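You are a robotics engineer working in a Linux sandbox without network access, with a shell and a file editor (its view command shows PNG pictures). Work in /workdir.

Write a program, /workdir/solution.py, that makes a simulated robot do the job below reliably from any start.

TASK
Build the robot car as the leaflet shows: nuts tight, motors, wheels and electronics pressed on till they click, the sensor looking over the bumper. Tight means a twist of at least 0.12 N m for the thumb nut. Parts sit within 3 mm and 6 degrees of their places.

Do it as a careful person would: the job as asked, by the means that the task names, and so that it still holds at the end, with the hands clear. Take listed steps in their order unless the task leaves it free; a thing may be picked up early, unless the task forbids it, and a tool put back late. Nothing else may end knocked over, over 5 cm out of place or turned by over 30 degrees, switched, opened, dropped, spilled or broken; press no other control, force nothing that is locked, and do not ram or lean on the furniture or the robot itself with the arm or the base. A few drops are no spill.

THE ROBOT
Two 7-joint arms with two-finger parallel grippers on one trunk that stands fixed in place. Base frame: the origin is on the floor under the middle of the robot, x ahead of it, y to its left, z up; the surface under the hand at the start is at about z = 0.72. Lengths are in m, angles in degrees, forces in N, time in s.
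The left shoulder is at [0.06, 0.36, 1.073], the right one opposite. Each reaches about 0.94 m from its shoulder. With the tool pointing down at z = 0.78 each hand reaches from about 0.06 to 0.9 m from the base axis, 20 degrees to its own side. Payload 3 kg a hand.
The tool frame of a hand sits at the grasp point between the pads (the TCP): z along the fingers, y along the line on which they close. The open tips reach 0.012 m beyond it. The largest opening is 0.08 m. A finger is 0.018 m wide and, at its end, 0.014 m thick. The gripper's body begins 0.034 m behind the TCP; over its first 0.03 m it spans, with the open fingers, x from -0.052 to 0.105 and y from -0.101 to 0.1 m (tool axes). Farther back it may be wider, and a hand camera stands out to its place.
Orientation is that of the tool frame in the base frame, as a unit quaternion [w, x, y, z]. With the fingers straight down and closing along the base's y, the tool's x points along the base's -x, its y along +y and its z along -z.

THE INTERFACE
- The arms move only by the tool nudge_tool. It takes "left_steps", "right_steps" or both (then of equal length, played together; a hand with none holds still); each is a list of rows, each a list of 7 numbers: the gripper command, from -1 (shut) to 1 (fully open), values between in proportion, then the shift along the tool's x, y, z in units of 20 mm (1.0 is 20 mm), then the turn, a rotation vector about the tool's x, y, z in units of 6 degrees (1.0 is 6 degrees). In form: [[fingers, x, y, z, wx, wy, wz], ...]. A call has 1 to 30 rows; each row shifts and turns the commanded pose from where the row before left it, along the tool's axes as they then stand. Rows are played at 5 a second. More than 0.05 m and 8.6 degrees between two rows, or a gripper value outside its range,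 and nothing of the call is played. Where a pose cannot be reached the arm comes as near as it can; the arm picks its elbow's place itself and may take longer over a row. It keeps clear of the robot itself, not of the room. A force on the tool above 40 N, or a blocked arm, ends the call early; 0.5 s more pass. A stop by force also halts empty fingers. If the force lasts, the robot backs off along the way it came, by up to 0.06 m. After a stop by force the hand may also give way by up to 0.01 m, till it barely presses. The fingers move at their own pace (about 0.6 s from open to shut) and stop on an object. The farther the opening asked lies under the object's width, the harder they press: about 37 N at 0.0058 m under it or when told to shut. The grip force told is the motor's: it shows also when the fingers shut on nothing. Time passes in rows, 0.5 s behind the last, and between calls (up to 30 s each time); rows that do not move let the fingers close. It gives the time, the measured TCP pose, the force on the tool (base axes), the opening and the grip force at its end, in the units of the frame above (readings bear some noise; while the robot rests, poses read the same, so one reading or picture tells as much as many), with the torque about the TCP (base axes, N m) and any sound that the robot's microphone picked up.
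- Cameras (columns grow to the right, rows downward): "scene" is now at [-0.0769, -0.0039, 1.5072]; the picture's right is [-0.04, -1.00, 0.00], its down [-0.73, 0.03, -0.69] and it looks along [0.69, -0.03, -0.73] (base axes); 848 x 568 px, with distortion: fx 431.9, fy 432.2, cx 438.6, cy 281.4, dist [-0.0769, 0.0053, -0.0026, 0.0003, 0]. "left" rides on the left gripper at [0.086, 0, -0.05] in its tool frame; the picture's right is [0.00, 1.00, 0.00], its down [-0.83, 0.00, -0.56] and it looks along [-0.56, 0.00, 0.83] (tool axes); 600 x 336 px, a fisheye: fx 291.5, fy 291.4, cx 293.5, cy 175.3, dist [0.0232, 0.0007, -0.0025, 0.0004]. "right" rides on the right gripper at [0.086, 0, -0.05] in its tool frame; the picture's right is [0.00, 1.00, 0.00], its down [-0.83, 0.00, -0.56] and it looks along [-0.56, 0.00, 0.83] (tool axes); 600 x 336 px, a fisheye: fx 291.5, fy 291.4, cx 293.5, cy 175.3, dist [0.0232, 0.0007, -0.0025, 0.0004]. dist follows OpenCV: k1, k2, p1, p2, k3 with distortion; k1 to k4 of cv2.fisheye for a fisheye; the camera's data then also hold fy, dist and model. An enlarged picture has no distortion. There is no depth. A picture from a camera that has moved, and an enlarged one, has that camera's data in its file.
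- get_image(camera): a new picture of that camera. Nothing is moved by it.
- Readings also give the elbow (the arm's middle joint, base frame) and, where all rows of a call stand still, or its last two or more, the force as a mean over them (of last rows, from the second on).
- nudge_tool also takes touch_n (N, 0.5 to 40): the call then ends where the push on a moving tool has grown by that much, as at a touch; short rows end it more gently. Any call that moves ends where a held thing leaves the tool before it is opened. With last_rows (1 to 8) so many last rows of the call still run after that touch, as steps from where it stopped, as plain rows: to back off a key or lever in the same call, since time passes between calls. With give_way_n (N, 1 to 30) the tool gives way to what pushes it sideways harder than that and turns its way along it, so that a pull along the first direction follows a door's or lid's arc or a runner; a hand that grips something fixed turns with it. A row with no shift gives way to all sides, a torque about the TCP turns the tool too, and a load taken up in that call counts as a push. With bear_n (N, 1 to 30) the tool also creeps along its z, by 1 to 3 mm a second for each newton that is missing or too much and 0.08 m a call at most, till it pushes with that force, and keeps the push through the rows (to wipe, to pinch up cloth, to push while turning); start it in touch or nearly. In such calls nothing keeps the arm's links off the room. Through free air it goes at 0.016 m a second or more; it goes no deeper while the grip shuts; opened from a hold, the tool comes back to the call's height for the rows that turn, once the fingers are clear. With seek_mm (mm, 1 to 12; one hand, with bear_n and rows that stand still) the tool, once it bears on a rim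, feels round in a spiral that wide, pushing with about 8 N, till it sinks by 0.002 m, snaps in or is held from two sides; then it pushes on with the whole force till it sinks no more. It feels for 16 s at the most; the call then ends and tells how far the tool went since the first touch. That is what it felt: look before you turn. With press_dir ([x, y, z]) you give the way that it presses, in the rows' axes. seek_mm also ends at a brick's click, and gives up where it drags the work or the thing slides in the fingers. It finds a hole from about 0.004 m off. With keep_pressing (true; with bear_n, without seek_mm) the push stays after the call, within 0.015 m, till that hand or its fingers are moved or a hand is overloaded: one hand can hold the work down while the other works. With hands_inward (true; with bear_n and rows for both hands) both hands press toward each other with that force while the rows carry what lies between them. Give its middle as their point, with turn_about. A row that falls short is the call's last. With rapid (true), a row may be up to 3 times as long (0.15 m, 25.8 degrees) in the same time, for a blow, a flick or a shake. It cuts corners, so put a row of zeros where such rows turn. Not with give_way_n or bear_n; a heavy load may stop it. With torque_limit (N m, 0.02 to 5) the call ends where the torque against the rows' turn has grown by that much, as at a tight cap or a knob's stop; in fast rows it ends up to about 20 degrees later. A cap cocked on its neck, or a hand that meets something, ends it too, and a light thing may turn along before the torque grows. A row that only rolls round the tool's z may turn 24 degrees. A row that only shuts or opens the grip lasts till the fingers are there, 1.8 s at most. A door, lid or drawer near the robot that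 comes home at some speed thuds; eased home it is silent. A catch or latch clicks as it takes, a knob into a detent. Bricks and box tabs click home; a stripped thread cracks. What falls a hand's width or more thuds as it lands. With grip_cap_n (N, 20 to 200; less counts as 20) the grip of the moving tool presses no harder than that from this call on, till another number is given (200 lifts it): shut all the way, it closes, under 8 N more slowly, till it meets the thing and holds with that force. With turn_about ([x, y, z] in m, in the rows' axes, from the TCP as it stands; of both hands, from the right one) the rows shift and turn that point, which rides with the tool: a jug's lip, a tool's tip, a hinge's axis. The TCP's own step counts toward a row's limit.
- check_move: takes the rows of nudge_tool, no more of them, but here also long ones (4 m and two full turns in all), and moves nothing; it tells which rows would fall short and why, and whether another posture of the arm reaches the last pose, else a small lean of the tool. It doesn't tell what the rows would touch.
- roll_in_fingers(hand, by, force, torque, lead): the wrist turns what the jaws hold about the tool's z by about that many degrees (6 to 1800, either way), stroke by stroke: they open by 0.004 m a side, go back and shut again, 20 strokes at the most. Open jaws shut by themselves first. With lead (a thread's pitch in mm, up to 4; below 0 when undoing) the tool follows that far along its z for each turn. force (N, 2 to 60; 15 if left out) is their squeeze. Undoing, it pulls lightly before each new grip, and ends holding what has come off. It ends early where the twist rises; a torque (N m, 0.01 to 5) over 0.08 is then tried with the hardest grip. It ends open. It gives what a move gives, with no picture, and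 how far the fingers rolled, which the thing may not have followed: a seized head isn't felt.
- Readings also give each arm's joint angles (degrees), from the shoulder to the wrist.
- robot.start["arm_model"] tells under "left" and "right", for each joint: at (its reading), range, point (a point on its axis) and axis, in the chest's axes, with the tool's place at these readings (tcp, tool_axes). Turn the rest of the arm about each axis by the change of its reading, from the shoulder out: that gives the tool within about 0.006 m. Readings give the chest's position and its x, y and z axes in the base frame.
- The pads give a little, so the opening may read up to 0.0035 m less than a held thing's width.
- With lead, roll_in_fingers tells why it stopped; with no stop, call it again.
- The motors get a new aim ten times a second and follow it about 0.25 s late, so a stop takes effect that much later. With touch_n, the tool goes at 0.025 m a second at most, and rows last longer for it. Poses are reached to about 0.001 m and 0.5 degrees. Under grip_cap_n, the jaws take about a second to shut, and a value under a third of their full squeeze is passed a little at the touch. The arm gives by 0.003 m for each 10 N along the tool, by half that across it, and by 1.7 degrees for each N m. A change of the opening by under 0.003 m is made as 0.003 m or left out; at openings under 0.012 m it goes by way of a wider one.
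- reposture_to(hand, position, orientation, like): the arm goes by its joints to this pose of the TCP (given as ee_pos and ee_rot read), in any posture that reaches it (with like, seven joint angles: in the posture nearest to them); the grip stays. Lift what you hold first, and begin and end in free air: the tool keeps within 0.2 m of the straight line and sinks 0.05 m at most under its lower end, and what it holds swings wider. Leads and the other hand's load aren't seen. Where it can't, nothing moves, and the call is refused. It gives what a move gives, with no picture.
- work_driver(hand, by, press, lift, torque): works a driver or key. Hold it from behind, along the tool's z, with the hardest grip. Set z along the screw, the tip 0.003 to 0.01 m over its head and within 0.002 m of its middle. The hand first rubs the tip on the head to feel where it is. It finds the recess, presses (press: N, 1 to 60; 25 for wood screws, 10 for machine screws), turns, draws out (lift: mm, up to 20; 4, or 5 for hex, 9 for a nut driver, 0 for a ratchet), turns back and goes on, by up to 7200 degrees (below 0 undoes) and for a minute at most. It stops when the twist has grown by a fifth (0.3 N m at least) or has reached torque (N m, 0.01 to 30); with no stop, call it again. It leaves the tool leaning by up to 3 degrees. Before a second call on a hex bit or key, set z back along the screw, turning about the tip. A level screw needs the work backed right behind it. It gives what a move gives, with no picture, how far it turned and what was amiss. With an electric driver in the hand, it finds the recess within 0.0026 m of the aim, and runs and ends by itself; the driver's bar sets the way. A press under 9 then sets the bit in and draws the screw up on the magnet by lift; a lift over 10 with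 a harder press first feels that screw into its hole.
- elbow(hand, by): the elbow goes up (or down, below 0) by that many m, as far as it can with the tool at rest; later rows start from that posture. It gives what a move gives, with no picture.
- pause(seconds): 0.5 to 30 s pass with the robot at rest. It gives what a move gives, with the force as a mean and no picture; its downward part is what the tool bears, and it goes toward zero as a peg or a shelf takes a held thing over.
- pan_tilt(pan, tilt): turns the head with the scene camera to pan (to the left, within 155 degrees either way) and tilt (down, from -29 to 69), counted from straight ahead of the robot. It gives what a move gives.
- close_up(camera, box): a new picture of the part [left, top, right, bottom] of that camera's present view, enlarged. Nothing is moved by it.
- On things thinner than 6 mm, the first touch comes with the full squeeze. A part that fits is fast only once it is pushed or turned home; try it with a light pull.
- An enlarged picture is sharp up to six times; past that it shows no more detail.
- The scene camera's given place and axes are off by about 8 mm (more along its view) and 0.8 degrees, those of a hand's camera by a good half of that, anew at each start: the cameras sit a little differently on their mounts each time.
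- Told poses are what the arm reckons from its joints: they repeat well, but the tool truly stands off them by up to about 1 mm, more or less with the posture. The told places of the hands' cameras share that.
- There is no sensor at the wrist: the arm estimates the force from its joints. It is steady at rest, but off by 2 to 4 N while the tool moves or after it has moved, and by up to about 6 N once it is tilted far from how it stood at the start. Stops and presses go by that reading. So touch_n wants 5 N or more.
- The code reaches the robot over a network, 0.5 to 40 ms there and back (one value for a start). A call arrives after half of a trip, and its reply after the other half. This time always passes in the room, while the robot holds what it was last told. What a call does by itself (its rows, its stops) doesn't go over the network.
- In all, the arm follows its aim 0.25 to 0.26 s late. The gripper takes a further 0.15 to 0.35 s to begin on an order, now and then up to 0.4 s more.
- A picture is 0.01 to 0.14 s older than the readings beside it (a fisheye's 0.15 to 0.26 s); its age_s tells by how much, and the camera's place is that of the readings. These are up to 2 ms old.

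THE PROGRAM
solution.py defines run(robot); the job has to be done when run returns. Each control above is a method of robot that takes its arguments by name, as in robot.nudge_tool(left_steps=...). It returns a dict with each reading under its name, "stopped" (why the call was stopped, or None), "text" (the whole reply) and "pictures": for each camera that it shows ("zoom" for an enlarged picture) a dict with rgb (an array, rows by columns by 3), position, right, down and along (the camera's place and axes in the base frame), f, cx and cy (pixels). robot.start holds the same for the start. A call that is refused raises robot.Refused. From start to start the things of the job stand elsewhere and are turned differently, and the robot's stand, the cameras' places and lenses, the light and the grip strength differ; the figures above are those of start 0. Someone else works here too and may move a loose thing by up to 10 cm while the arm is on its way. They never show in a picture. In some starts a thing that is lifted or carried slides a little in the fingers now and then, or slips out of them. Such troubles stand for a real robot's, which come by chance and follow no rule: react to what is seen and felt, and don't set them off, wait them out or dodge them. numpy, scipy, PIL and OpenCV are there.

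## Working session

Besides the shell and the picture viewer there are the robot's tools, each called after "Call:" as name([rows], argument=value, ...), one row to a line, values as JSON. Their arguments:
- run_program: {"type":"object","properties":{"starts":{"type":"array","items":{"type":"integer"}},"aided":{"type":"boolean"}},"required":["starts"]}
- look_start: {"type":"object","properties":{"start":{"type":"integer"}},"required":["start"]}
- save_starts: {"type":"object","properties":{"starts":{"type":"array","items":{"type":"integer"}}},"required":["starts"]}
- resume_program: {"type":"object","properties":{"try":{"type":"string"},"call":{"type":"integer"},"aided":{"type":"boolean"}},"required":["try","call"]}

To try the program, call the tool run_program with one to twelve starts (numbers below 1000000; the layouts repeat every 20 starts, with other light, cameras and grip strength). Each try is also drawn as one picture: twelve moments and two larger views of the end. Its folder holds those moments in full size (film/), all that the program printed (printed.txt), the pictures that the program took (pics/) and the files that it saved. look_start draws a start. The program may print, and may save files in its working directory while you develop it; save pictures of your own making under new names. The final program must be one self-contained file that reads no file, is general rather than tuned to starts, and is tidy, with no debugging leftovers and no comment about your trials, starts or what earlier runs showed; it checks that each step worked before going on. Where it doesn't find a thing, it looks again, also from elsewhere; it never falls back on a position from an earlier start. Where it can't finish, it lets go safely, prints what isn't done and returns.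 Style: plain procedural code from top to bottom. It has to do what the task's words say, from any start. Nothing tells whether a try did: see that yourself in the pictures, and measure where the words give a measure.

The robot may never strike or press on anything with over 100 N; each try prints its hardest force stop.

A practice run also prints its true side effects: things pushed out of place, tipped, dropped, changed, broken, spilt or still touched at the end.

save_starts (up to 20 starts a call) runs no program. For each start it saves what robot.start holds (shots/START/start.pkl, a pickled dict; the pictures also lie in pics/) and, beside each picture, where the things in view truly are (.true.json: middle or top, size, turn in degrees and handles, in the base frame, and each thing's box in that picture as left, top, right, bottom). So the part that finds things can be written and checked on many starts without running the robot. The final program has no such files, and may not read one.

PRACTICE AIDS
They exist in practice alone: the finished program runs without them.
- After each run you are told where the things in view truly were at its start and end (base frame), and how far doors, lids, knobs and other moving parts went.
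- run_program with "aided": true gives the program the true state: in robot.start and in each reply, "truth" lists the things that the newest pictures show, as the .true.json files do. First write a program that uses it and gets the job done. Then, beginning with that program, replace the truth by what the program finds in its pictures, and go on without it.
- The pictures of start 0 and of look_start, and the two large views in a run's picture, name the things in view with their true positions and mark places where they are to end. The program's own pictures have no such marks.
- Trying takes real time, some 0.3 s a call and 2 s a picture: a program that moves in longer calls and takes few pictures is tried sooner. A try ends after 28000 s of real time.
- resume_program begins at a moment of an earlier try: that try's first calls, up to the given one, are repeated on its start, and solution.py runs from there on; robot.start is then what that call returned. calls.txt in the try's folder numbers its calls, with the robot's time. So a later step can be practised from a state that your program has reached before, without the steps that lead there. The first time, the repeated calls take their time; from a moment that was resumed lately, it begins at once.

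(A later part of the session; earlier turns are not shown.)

View /tmp/b.png

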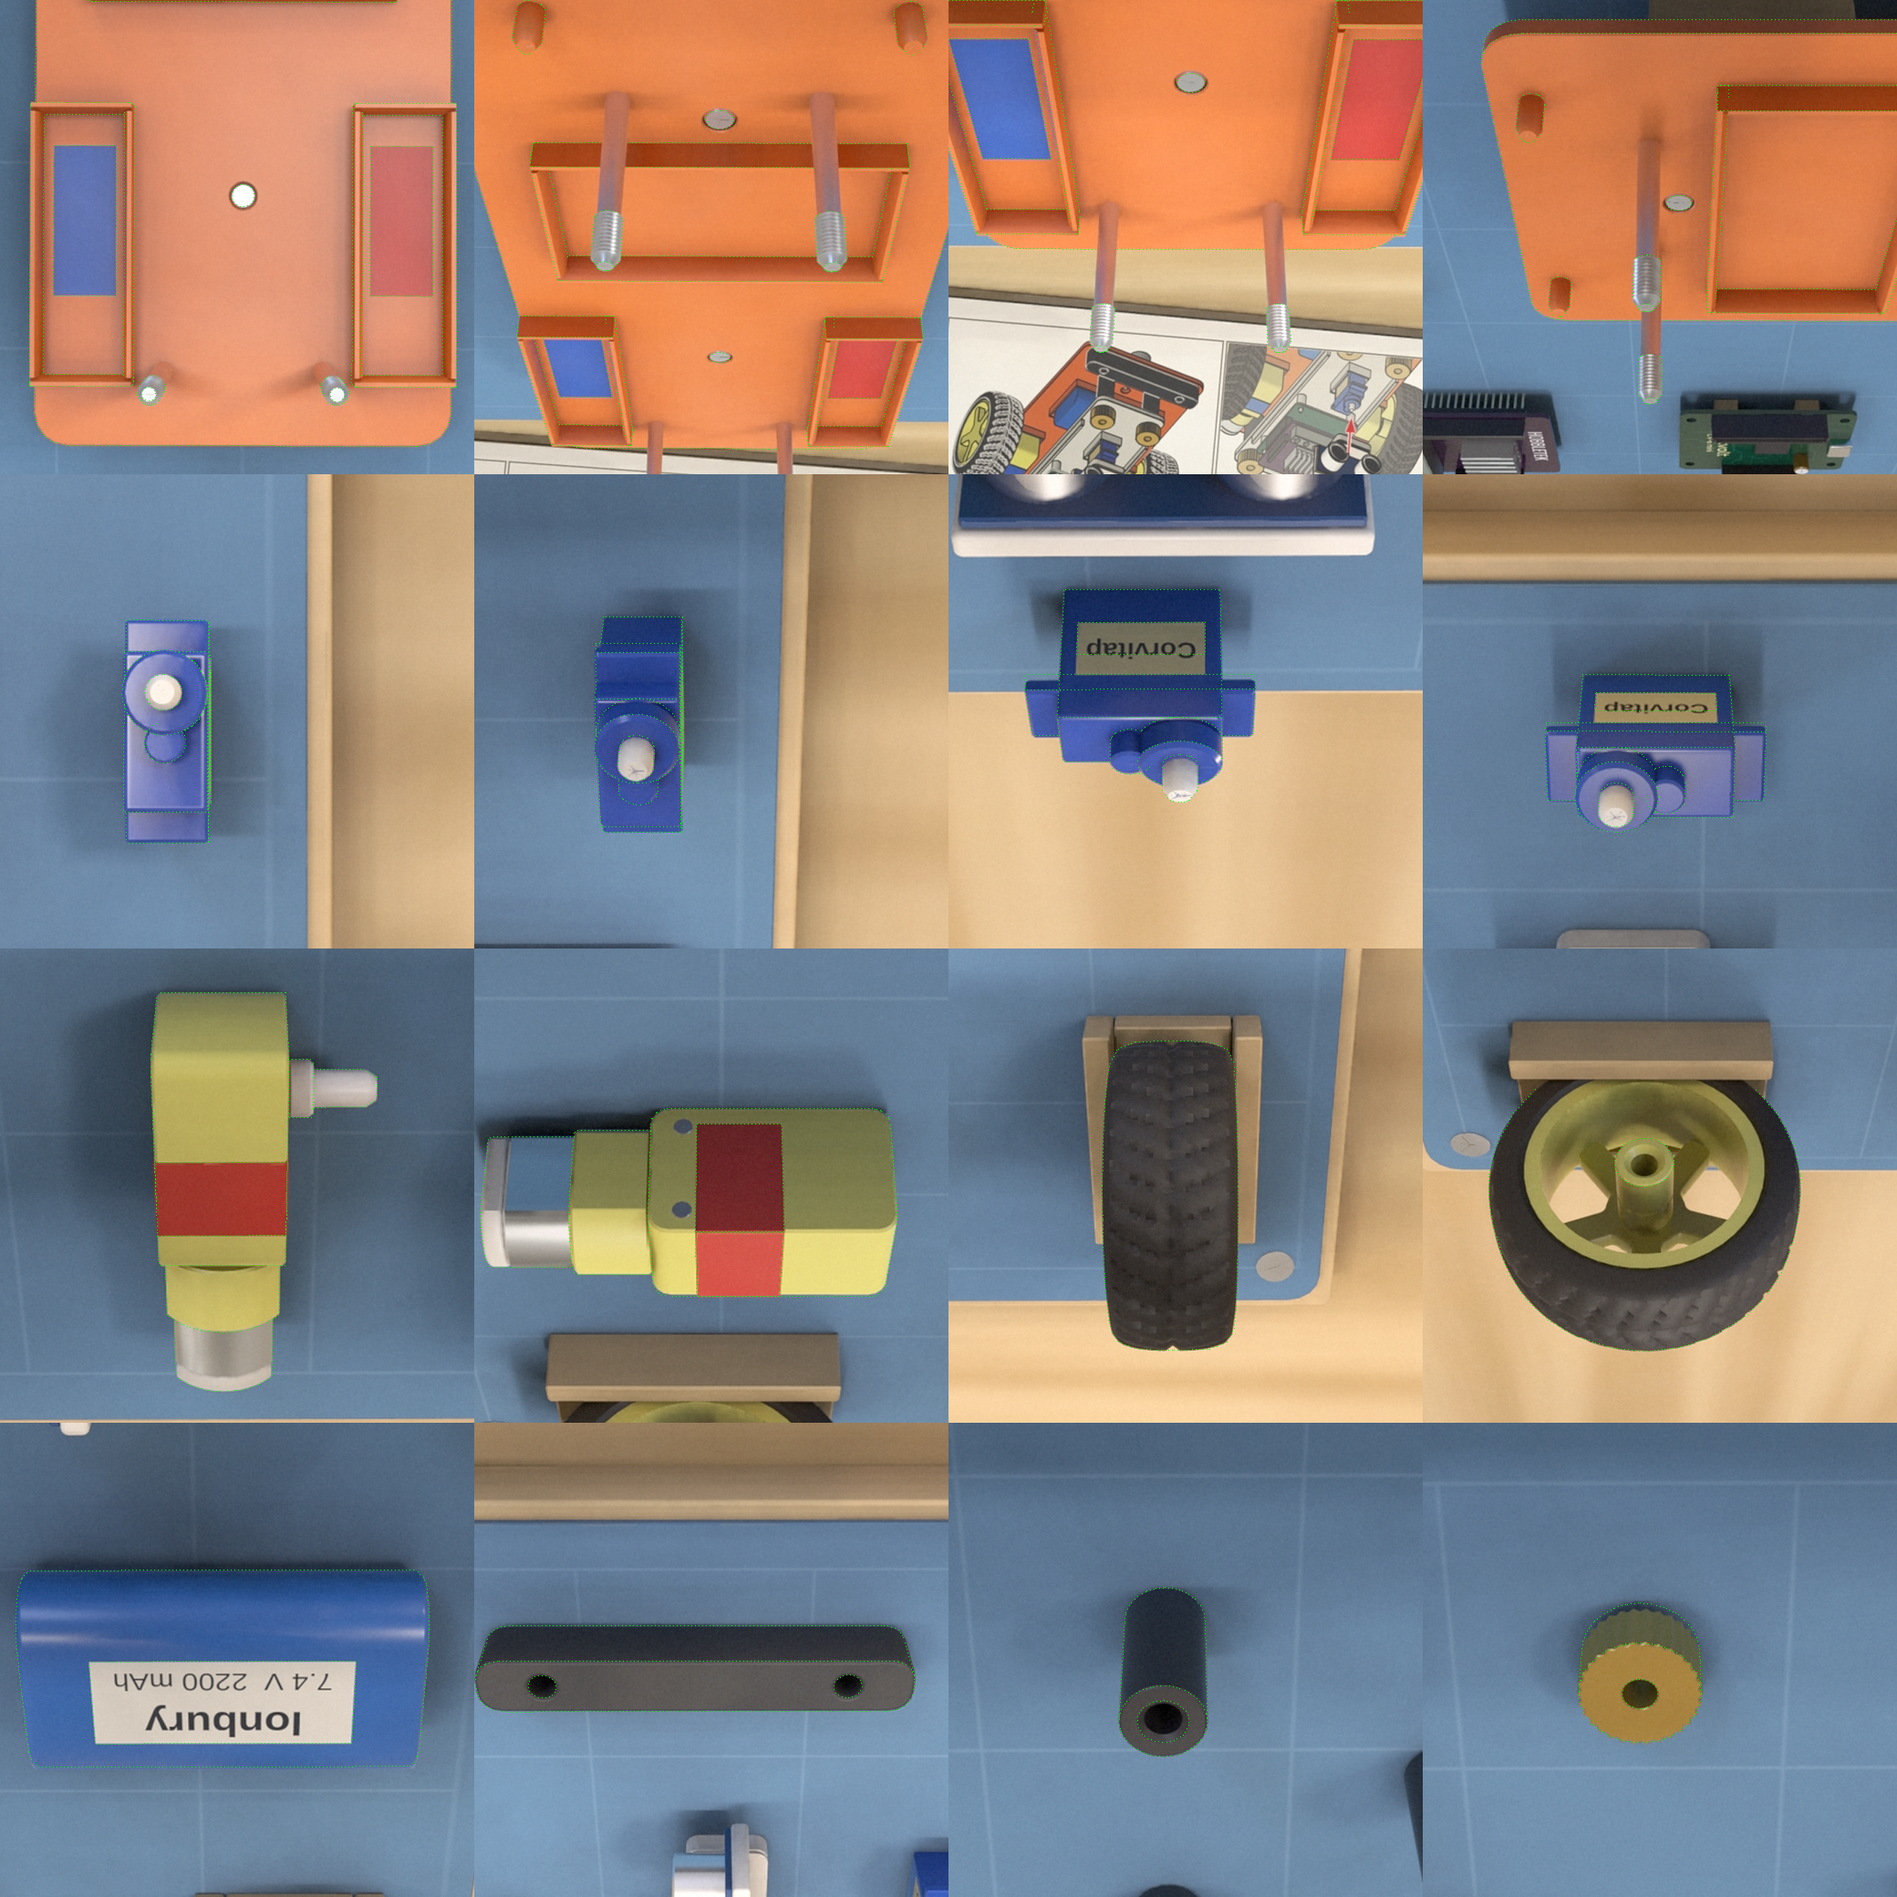

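```bash
cd /workdir && ls -la . dev runs && cat dev/lib0.py && cat dev/vis.py
```

```text
.:
total 36
drwxr-xr-x  7 agent agent 4096 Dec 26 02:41 .
drwxr-xr-x 22 root  root  4096 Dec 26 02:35 ..
drwxr-xr-x  2 agent agent 4096 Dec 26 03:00 dev
drwxr-xr-x  2 agent agent 4096 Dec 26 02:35 pics
drwxr-xr-x  7 agent agent 4096 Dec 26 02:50 runs
drwxr-xr-x 22 agent agent 4096 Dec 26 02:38 shots
-rw-r--r--  1 agent agent 5777 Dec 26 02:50 solution.py
drwxr-xr-x  3 agent agent 4096 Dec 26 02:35 start0

dev:
total 84
drwxr-xr-x 2 agent agent 4096 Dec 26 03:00 .
drwxr-xr-x 7 agent agent 4096 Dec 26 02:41 ..
-rw-r--r-- 1 agent agent 1311 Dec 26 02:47 cal1.py
-rw-r--r-- 1 agent agent 4413 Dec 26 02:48 cal2.py
-rw-r--r-- 1 agent agent 5495 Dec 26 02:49 cal2b.pkl
-rw-r--r-- 1 agent agent  830 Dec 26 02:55 cal3.pkl
-rw-r--r-- 1 agent agent  476 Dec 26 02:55 cal3.py
-rw-r--r-- 1 agent agent 1588 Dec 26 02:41 e2.py
-rw-r--r-- 1 agent agent 2047 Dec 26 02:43 e3.py
-rw-r--r-- 1 agent agent 2724 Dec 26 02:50 e4.py
-rw-r--r-- 1 agent agent 6439 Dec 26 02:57 fitparts.py
-rw-r--r-- 1 agent agent 3053 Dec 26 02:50 lib0.py
-rw-r--r-- 1 agent agent  454 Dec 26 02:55 m8.py
-rw-r--r-- 1 agent agent 3917 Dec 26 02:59 meas.py
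-rw-r--r-- 1 agent agent 1351 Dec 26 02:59 refit.py
-rw-r--r-- 1 agent agent  702 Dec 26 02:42 sheet.py
-rw-r--r-- 1 agent agent 8016 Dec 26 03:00 vis.py

runs:
total 28
drwxr-xr-x 7 agent agent 4096 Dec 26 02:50 .
drwxr-xr-x 7 agent agent 4096 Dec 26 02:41 ..
drwxr-xr-x 3 agent agent 4096 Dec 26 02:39 002_start1
drwxr-xr-x 4 agent agent 4096 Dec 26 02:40 003_start8
drwxr-xr-x 4 agent agent 4096 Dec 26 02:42 004_start8
drwxr-xr-x 4 agent agent 4096 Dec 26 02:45 005_start8
drwxr-xr-x 4 agent agent 4096 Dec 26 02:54 006_start8
import numpy as np, cv2, time, pickle
from scipy.spatial.transform import Rotation as Rot
DOWN=np.diag([-1.,1.,-1.])
class S: pass
def Rz(a): return Rot.from_euler('z',a,degrees=True).as_matrix()
def Ry(a): return Rot.from_euler('y',a,degrees=True).as_matrix()
def Rx(a): return Rot.from_euler('x',a,degrees=True).as_matrix()
def init(robot):
    S.robot=robot; S.r=robot.start; S.grip={h:(1.0 if robot.start[h+'_width']>0.075 else -1.0) for h in('left','right')}
def pose(h):
    w,x,y,z=S.r[h+'_ee_rot']
    return np.array(S.r[h+'_ee_pos']),Rot.from_quat([x,y,z,w]).as_matrix()
def rows_to(p0,R0,p1,R1,g,step=0.045,ang=8.0):
    rv=Rot.from_matrix(R0.T@R1).as_rotvec()
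    n=max(1,int(np.ceil(np.linalg.norm(p1-p0)/step)),int(np.ceil(np.degrees(np.linalg.norm(rv))/ang)))
    rows=[];R=R0
    for i in range(n):
        rows.append([g]+list(R.T@(p1-p0)/n/0.02)+list(np.degrees(rv)/n/6))
        R=R@Rot.from_rotvec(rv/n).as_matrix()
    return [[float(v) for v in r] for r in rows]
def nudge(h,rows,**k):
    S.r=S.robot.nudge_tool(**{h+'_steps':rows},**k)
    if S.r['stopped']: print('STOP',S.r['stopped'])
    return S.r
def move(h,p,R=None,g=None,step=0.045,**k):
    p0,R0=pose(h)
    if R is None: R=R0
    if g is not None: S.grip[h]=g
    rows=rows_to(p0,R0,np.array(p,float),R,S.grip[h],step)
    while rows:
        nudge(h,rows[:30],**k); rows=rows[30:]
    return S.r
CAM=np.array([0.086,0,-0.05]); CR=np.array([[0,1,0],[-0.8262,0,-0.5633],[-0.5633,0,0.8262]]).T
def look_from(h,P,R,dist):
    "TCP position so that the camera's axis passes through P at that distance"
    return np.array(P)-R@(CR[:,2]*dist)-R@CAM
def proj(p,P):
    d=np.array(P,float)-p['position']
    c=np.array([d@p['right'],d@p['down'],d@p['along']])
    m=p.get('model')
    x,y=c[0]/c[2],c[1]/c[2]
    if m=='fisheye':
        r=np.hypot(x,y)+1e-12;t=np.arctan(r);k=p['dist']
        td=t*(1+k[0]*t**2+k[1]*t**4+k[2]*t**6+k[3]*t**8);x,y=x*td/r,y*td/r
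    elif m=='radial':
        k1,k2,p1,p2,k3=p['dist'];r2=x*x+y*y;s=1+k1*r2+k2*r2**2+k3*r2**3
        x,y=x*s+2*p1*x*y+p2*(r2+2*x*x),y*s+p1*(r2+2*y*y)+2*p2*x*y
    return np.array([p['cx']+p['f']*x,p['cy']+p.get('fy',p['f'])*y])
def zoom(cam,u,v,w,hh=None):
    W,H=(848,568) if cam=='scene' else (600,336)
    hh=hh or w*H/W
    box=[int(max(0,u-w/2)),int(max(0,v-hh/2)),int(min(W,u+w/2)),int(min(H,v+hh/2))]
    r=S.robot.close_up(camera=cam,box=box)
    return r['pictures']['zoom']
S.cmd={}
def cmove(h,p,R=None,g=None,step=0.045,hold=0,**k):
    if h not in S.cmd: S.cmd[h]=pose(h)
    p0,R0=S.cmd[h]
    if R is None: R=R0
    if g is not None: S.grip[h]=g
    rows=rows_to(p0,R0,np.array(p,float),R,S.grip[h],step)+[[S.grip[h],0,0,0,0,0,0]]*hold
    while rows:
        nudge(h,rows[:30],**k); rows=rows[30:]
    S.cmd[h]=(np.array(p,float),R)
    return S.r
def zoom_at(h,P,size):
    p,R=pose(h); c=(R@CR).T@(np.array(P)-p-R@CAM)
    r=np.hypot(c[0],c[1]); t=np.arctan2(r,c[2])
    u,v=293.5+291.5*t*c[0]/(r+1e-9),175.3+291.5*t*c[1]/(r+1e-9)
    return zoom(h,u,v,max(100,291.5*size/np.linalg.norm(c)))
import numpy as np, cv2, pickle
from scipy.spatial import ConvexHull
from scipy.spatial.transform import Rotation as Rot
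from scipy.optimize import least_squares

def T(p=(0,0,0),rv=(0,0,0)):
    M=np.eye(4); M[:3,:3]=Rot.from_rotvec(rv,degrees=True).as_matrix(); M[:3,3]=p; return M
def T6(v): return T(v[:3],v[3:6])
def v6(M): return np.r_[M[:3,3],Rot.from_matrix(M[:3,:3]).as_rotvec(degrees=True)]
def app(M,P): return np.asarray(P,float)@M[:3,:3].T+M[:3,3]
inv=np.linalg.inv

def outline(u0,u1,v0,v1,r=0.0,n=6):
    if r<=0: return np.array([[u0,v0],[u1,v0],[u1,v1],[u0,v1]],float)
    out=[]
    for k,(cu,cv) in enumerate(((u1-r,v1-r),(u0+r,v1-r),(u0+r,v0+r),(u1-r,v0+r))):
        a=np.radians(90*k+np.linspace(0,90,n+1))
        out+=list(np.c_[cu+r*np.cos(a),cv+r*np.sin(a)])
    return np.array(out)
def circle(u,v,r,n=28):
    a=np.arange(n)*2*np.pi/n
    return np.c_[u+r*np.cos(a),v+r*np.sin(a)]
def lift(P,axis,h):
    return np.insert(P,axis,h,axis=1)
def box(x0,x1,y0,y1,z0,z1,r=0.0,axis=2):
    lim=[(x0,x1),(y0,y1),(z0,z1)]; h=lim.pop(axis)
    P=outline(*lim[0],*lim[1],r)
    return np.r_[lift(P,axis,h[0]),lift(P,axis,h[1])]
def rod(u,v,prof,axis=2):
    return np.vstack([lift(circle(u,v,r),axis,h) for h,r in prof])
def cyl(u,v,r,h0,h1,axis=2): return rod(u,v,[(h0,r),(h1,r)],axis)

def compile_model(items):
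    """items: (kind, verts). kind 's' solid with creases, 'o' silhouette only, 'h' hides only, 'd' closed flat outline with normal"""
    V=[];E=[];solids=[];off=0
    for k,it in enumerate(items):
        kind,P=it[0],it[1]
        if kind=='d':
            n=np.array(it[2],float)
            for i in range(len(P)): E.append((off+i,off+(i+1)%len(P),*n,*n,1,k))
        else:
            H=ConvexHull(P); eq=H.equations
            solids.append(np.unique(np.round(eq,6),axis=0))
            if kind!='h':
                for i,(s,nb) in enumerate(zip(H.simplices,H.neighbors)):
                    for j in range(3):
                        m=nb[j]; c=eq[i,:3]@eq[m,:3]
                        if m>i and c<0.99995:
                            a,b=np.delete(s,j)
                            E.append((off+a,off+b,*eq[i,:3],*eq[m,:3],kind=='s' and c<0.6,k))
        V.append(P); off+=len(P)
    E=np.array(E,float)
    return dict(V=np.vstack(V),a=E[:,0].astype(int),b=E[:,1].astype(int),n1=E[:,2:5],n2=E[:,5:8],sharp=E[:,8]>0,item=E[:,9].astype(int),solids=solids)
def hidden(solids,eye,P,margin=0.25):
    D=P-eye; L=np.linalg.norm(D,axis=1); out=np.zeros(len(P),bool)
    for eq in solids:
        s=eq[:,:3]@eye+eq[:,3]+0.05; den=D@eq[:,:3].T
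        with np.errstate(divide='ignore',invalid='ignore'):
            t=-s/den
        t0=np.where(den<0,t,-np.inf).max(1); t1=np.where(den>0,t,np.inf).min(1)
        out|=(t0<t1)&(t0*L<L-margin)&(t1>0)
    return out
def project(v,Pc):
    return np.c_[v['cx']+v['f']*Pc[:,0]/Pc[:,2],v['cy']+v['f']*Pc[:,1]/Pc[:,2]]
def samples(m,M,v,gap=5.0,others=()):
    """M: model -> camera. returns a,b,t, normal"""
    eye=inv(M)[:3,3]; A=m['V'][m['a']];B=m['V'][m['b']]
    f1=((eye-A)*m['n1']).sum(1)>0; f2=((eye-A)*m['n2']).sum(1)>0
    ac,bc=app(M,A),app(M,B)
    ok=((f1!=f2)|(f1&f2&m['sharp']))&(ac[:,2]>10)&(bc[:,2]>10)
    idx=np.nonzero(ok)[0]
    ua,ub=project(v,ac[idx]),project(v,bc[idx]); L=np.linalg.norm(ub-ua,axis=1)
    c=np.r_[0,np.cumsum(L)]; s=np.arange(gap/2,c[-1],gap); j=np.searchsorted(c,s)-1
    t=(s-c[j])/L[j]; e=idx[j]
    P=A[e]+(B[e]-A[e])*t[:,None]; d=(ub-ua)[j]/L[j,None]; n=np.c_[-d[:,1],d[:,0]]
    u=project(v,app(M,P)); H,W=v['img'].shape[:2]
    keep=(u[:,0]>4)&(u[:,0]<W-5)&(u[:,1]>4)&(u[:,1]<H-5)
    keep[keep]=~hidden(m['solids'],eye,P[keep])
    for sol,Mo in others:
        Mi=inv(Mo); keep[keep]=~hidden(sol,Mi[:3,3],app(Mi@M,P[keep]))
    return dict(e=e[keep],t=t[keep],P=P[keep],u=u[keep],n=n[keep],sil=(f1!=f2)[e[keep]])
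def prep(rgb):
    x=np.sqrt(rgb.astype(np.float32)/255+0.01)*255
    return cv2.GaussianBlur(x,(0,0),0.7)
def search(img,u,n,r,ridge=False):
    s=np.arange(-r-1,r+1.01,0.5); d=np.c_[n[:,1],-n[:,0]]; prof=0
    for o in (-1.5,0,1.5):
        Q=(u+o*d)[:,None,:]+s[None,:,None]*n[:,None,:]
        prof=prof+cv2.remap(img,Q[...,0].astype(np.float32),Q[...,1].astype(np.float32),cv2.INTER_LINEAR,borderMode=cv2.BORDER_REPLICATE)/3
    if ridge: 
        y=prof.sum(2); g=np.maximum(2*y[:,2:-2]-y[:,4:]-y[:,:-4],0)
    else: g=np.linalg.norm(prof[:,4:]-prof[:,:-4],axis=2)
    s=s[2:-2]
    peak=(g[:,1:-1]>=g[:,:-2])&(g[:,1:-1]>g[:,2:])
    sc=np.where(peak,g[:,1:-1]/(g[:,1:-1]+15)*np.exp(-0.5*(s[1:-1]/(1.0*r))**2),0)
    j=sc.argmax(1)+1; i=np.arange(len(u))
    a,b,c=g[i,j-1],g[i,j],g[i,j+1]
    off=s[j]+0.25*(a-c)/np.minimum(a-2*b+c,-1e-6)
    return np.where(sc.max(1)>0,off,0),np.where(sc.max(1)>0,b,0)
def view_of(pic):
    M=np.eye(4); M[:3,:3]=Rot.from_matrix(np.c_[pic['right'],pic['down'],pic['along']]).as_matrix(); M[:3,3]=np.array(pic['position'])*1000
    return dict(T=M,f=pic['f'],cx=pic['cx'],cy=pic['cy'],rgb=pic['rgb'],img=prep(pic['rgb']))
def draw(v,us,scale=1,crop=None,col=((0,255,0),(255,0,255),(255,255,0),(0,255,255)),gain=1):
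    im=cv2.resize((255*(v['rgb']/255.)**(1/gain)).astype(np.uint8),None,fx=scale,fy=scale,interpolation=cv2.INTER_CUBIC)
    for k,u in enumerate(us):
        for x,y in u: 
            x,y=int(round((x+.5)*scale-.5)),int(round((y+.5)*scale-.5))
            if 0<=x<im.shape[1] and 0<=y<im.shape[0]:
                if scale>=2: cv2.circle(im,(x,y),1,col[k%4],-1)
                else: im[y,x]=col[k%4]
    return im
def save(ims,path,cols=3):
    H=max(i.shape[0] for i in ims);W=max(i.shape[1] for i in ims)
    o=np.zeros((H*((len(ims)+cols-1)//cols),W*min(cols,len(ims)),3),np.uint8)
    for k,i in enumerate(ims): o[(k//cols)*H:(k//cols)*H+i.shape[0],(k%cols)*W:(k%cols)*W+i.shape[1]]=i
    cv2.imwrite(path,o[...,::-1])
def ortho(v,Tc,M,u0,u1,v0,v1,res=5,axis=2,h=0,grid=10,gain=1):
    """orthographic picture of the plane axis=h in the frame M; columns = first remaining axis, rows = second (upwards)"""
    U,W=np.meshgrid(np.arange(u0,u1,1/res),np.arange(v1,v0,-1/res))
    P=lift(np.c_[U.ravel(),W.ravel()],axis,h)
    q=project(v,app(inv(Tc)@M,P)).astype(np.float32)
    im=cv2.remap(v['rgb'],q[:,0].reshape(U.shape),q[:,1].reshape(U.shape),cv2.INTER_CUBIC)
    im=(255*(im/255.)**(1/gain)).astype(np.uint8)
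    o=im.copy()
    for x in np.arange(np.ceil(u0/grid)*grid,u1,grid):
        cv2.line(o,(int(round((x-u0)*res)),0),(int(round((x-u0)*res)),9999),(0,255,0),1)
    for y in np.arange(np.ceil(v0/grid)*grid,v1,grid):
        cv2.line(o,(0,int(round((v1-y)*res))),(9999,int(round((v1-y)*res))),(0,255,0),1)
    im=cv2.addWeighted(im,.75,o,.25,0)
    for x in np.arange(np.ceil(u0/grid)*grid,u1,grid): cv2.putText(im,'%g'%x,(int((x-u0)*res)+1,10),0,.35,(255,255,0))
    for y in np.arange(np.ceil(v0/grid)*grid,v1,grid): cv2.putText(im,'%g'%y,(0,int((v1-y)*res)-1),0,.35,(255,255,0))
    return im

def edge_maps(v):
    if 'maps' not in v:
        gx,gy=(cv2.Sobel(v['img'],cv2.CV_32F,*o,scale=0.25) for o in((1,0),(0,1)))
        xx,xy,yy=(cv2.GaussianBlur((a*b).sum(2),(0,0),0.8) for a,b in((gx,gx),(gx,gy),(gy,gy)))
        noise=np.sqrt(np.median(xx+yy)); maps=[]
        for k in range(12):
            c,s=np.cos(k*np.pi/12),np.sin(k*np.pi/12)
            along=np.maximum(c*c*xx+2*c*s*xy+s*s*yy,0); g=np.maximum(np.sqrt(along)-2*np.sqrt(np.maximum(xx+yy-along,0))-0.5*noise,0)
            maps.append((255*g/(g+2*noise+2)).astype(np.uint8))
        v['maps']=np.array(maps)
    return v['maps']
def shift_search(m,M,v,reach=30):
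    """best picture shift in px"""
    s=samples(m,M,v,5); maps=edge_maps(v)
    k=np.round(np.arctan2(s['n'][:,1],s['n'][:,0])*12/np.pi).astype(int)%12
    P=np.pad(maps,((0,0),(reach,reach),(reach,reach))); u=np.round(s["u"]).astype(int); acc=np.zeros((2*reach+1,)*2,np.float32)
    for kk,(x,y) in zip(k,u): acc=acc+P[kk,y:y+2*reach+1,x:x+2*reach+1]
    j=np.unravel_index(acc.argmax(),acc.shape)
    return np.array([j[1]-reach,j[0]-reach]),acc.max()/len(u)
```

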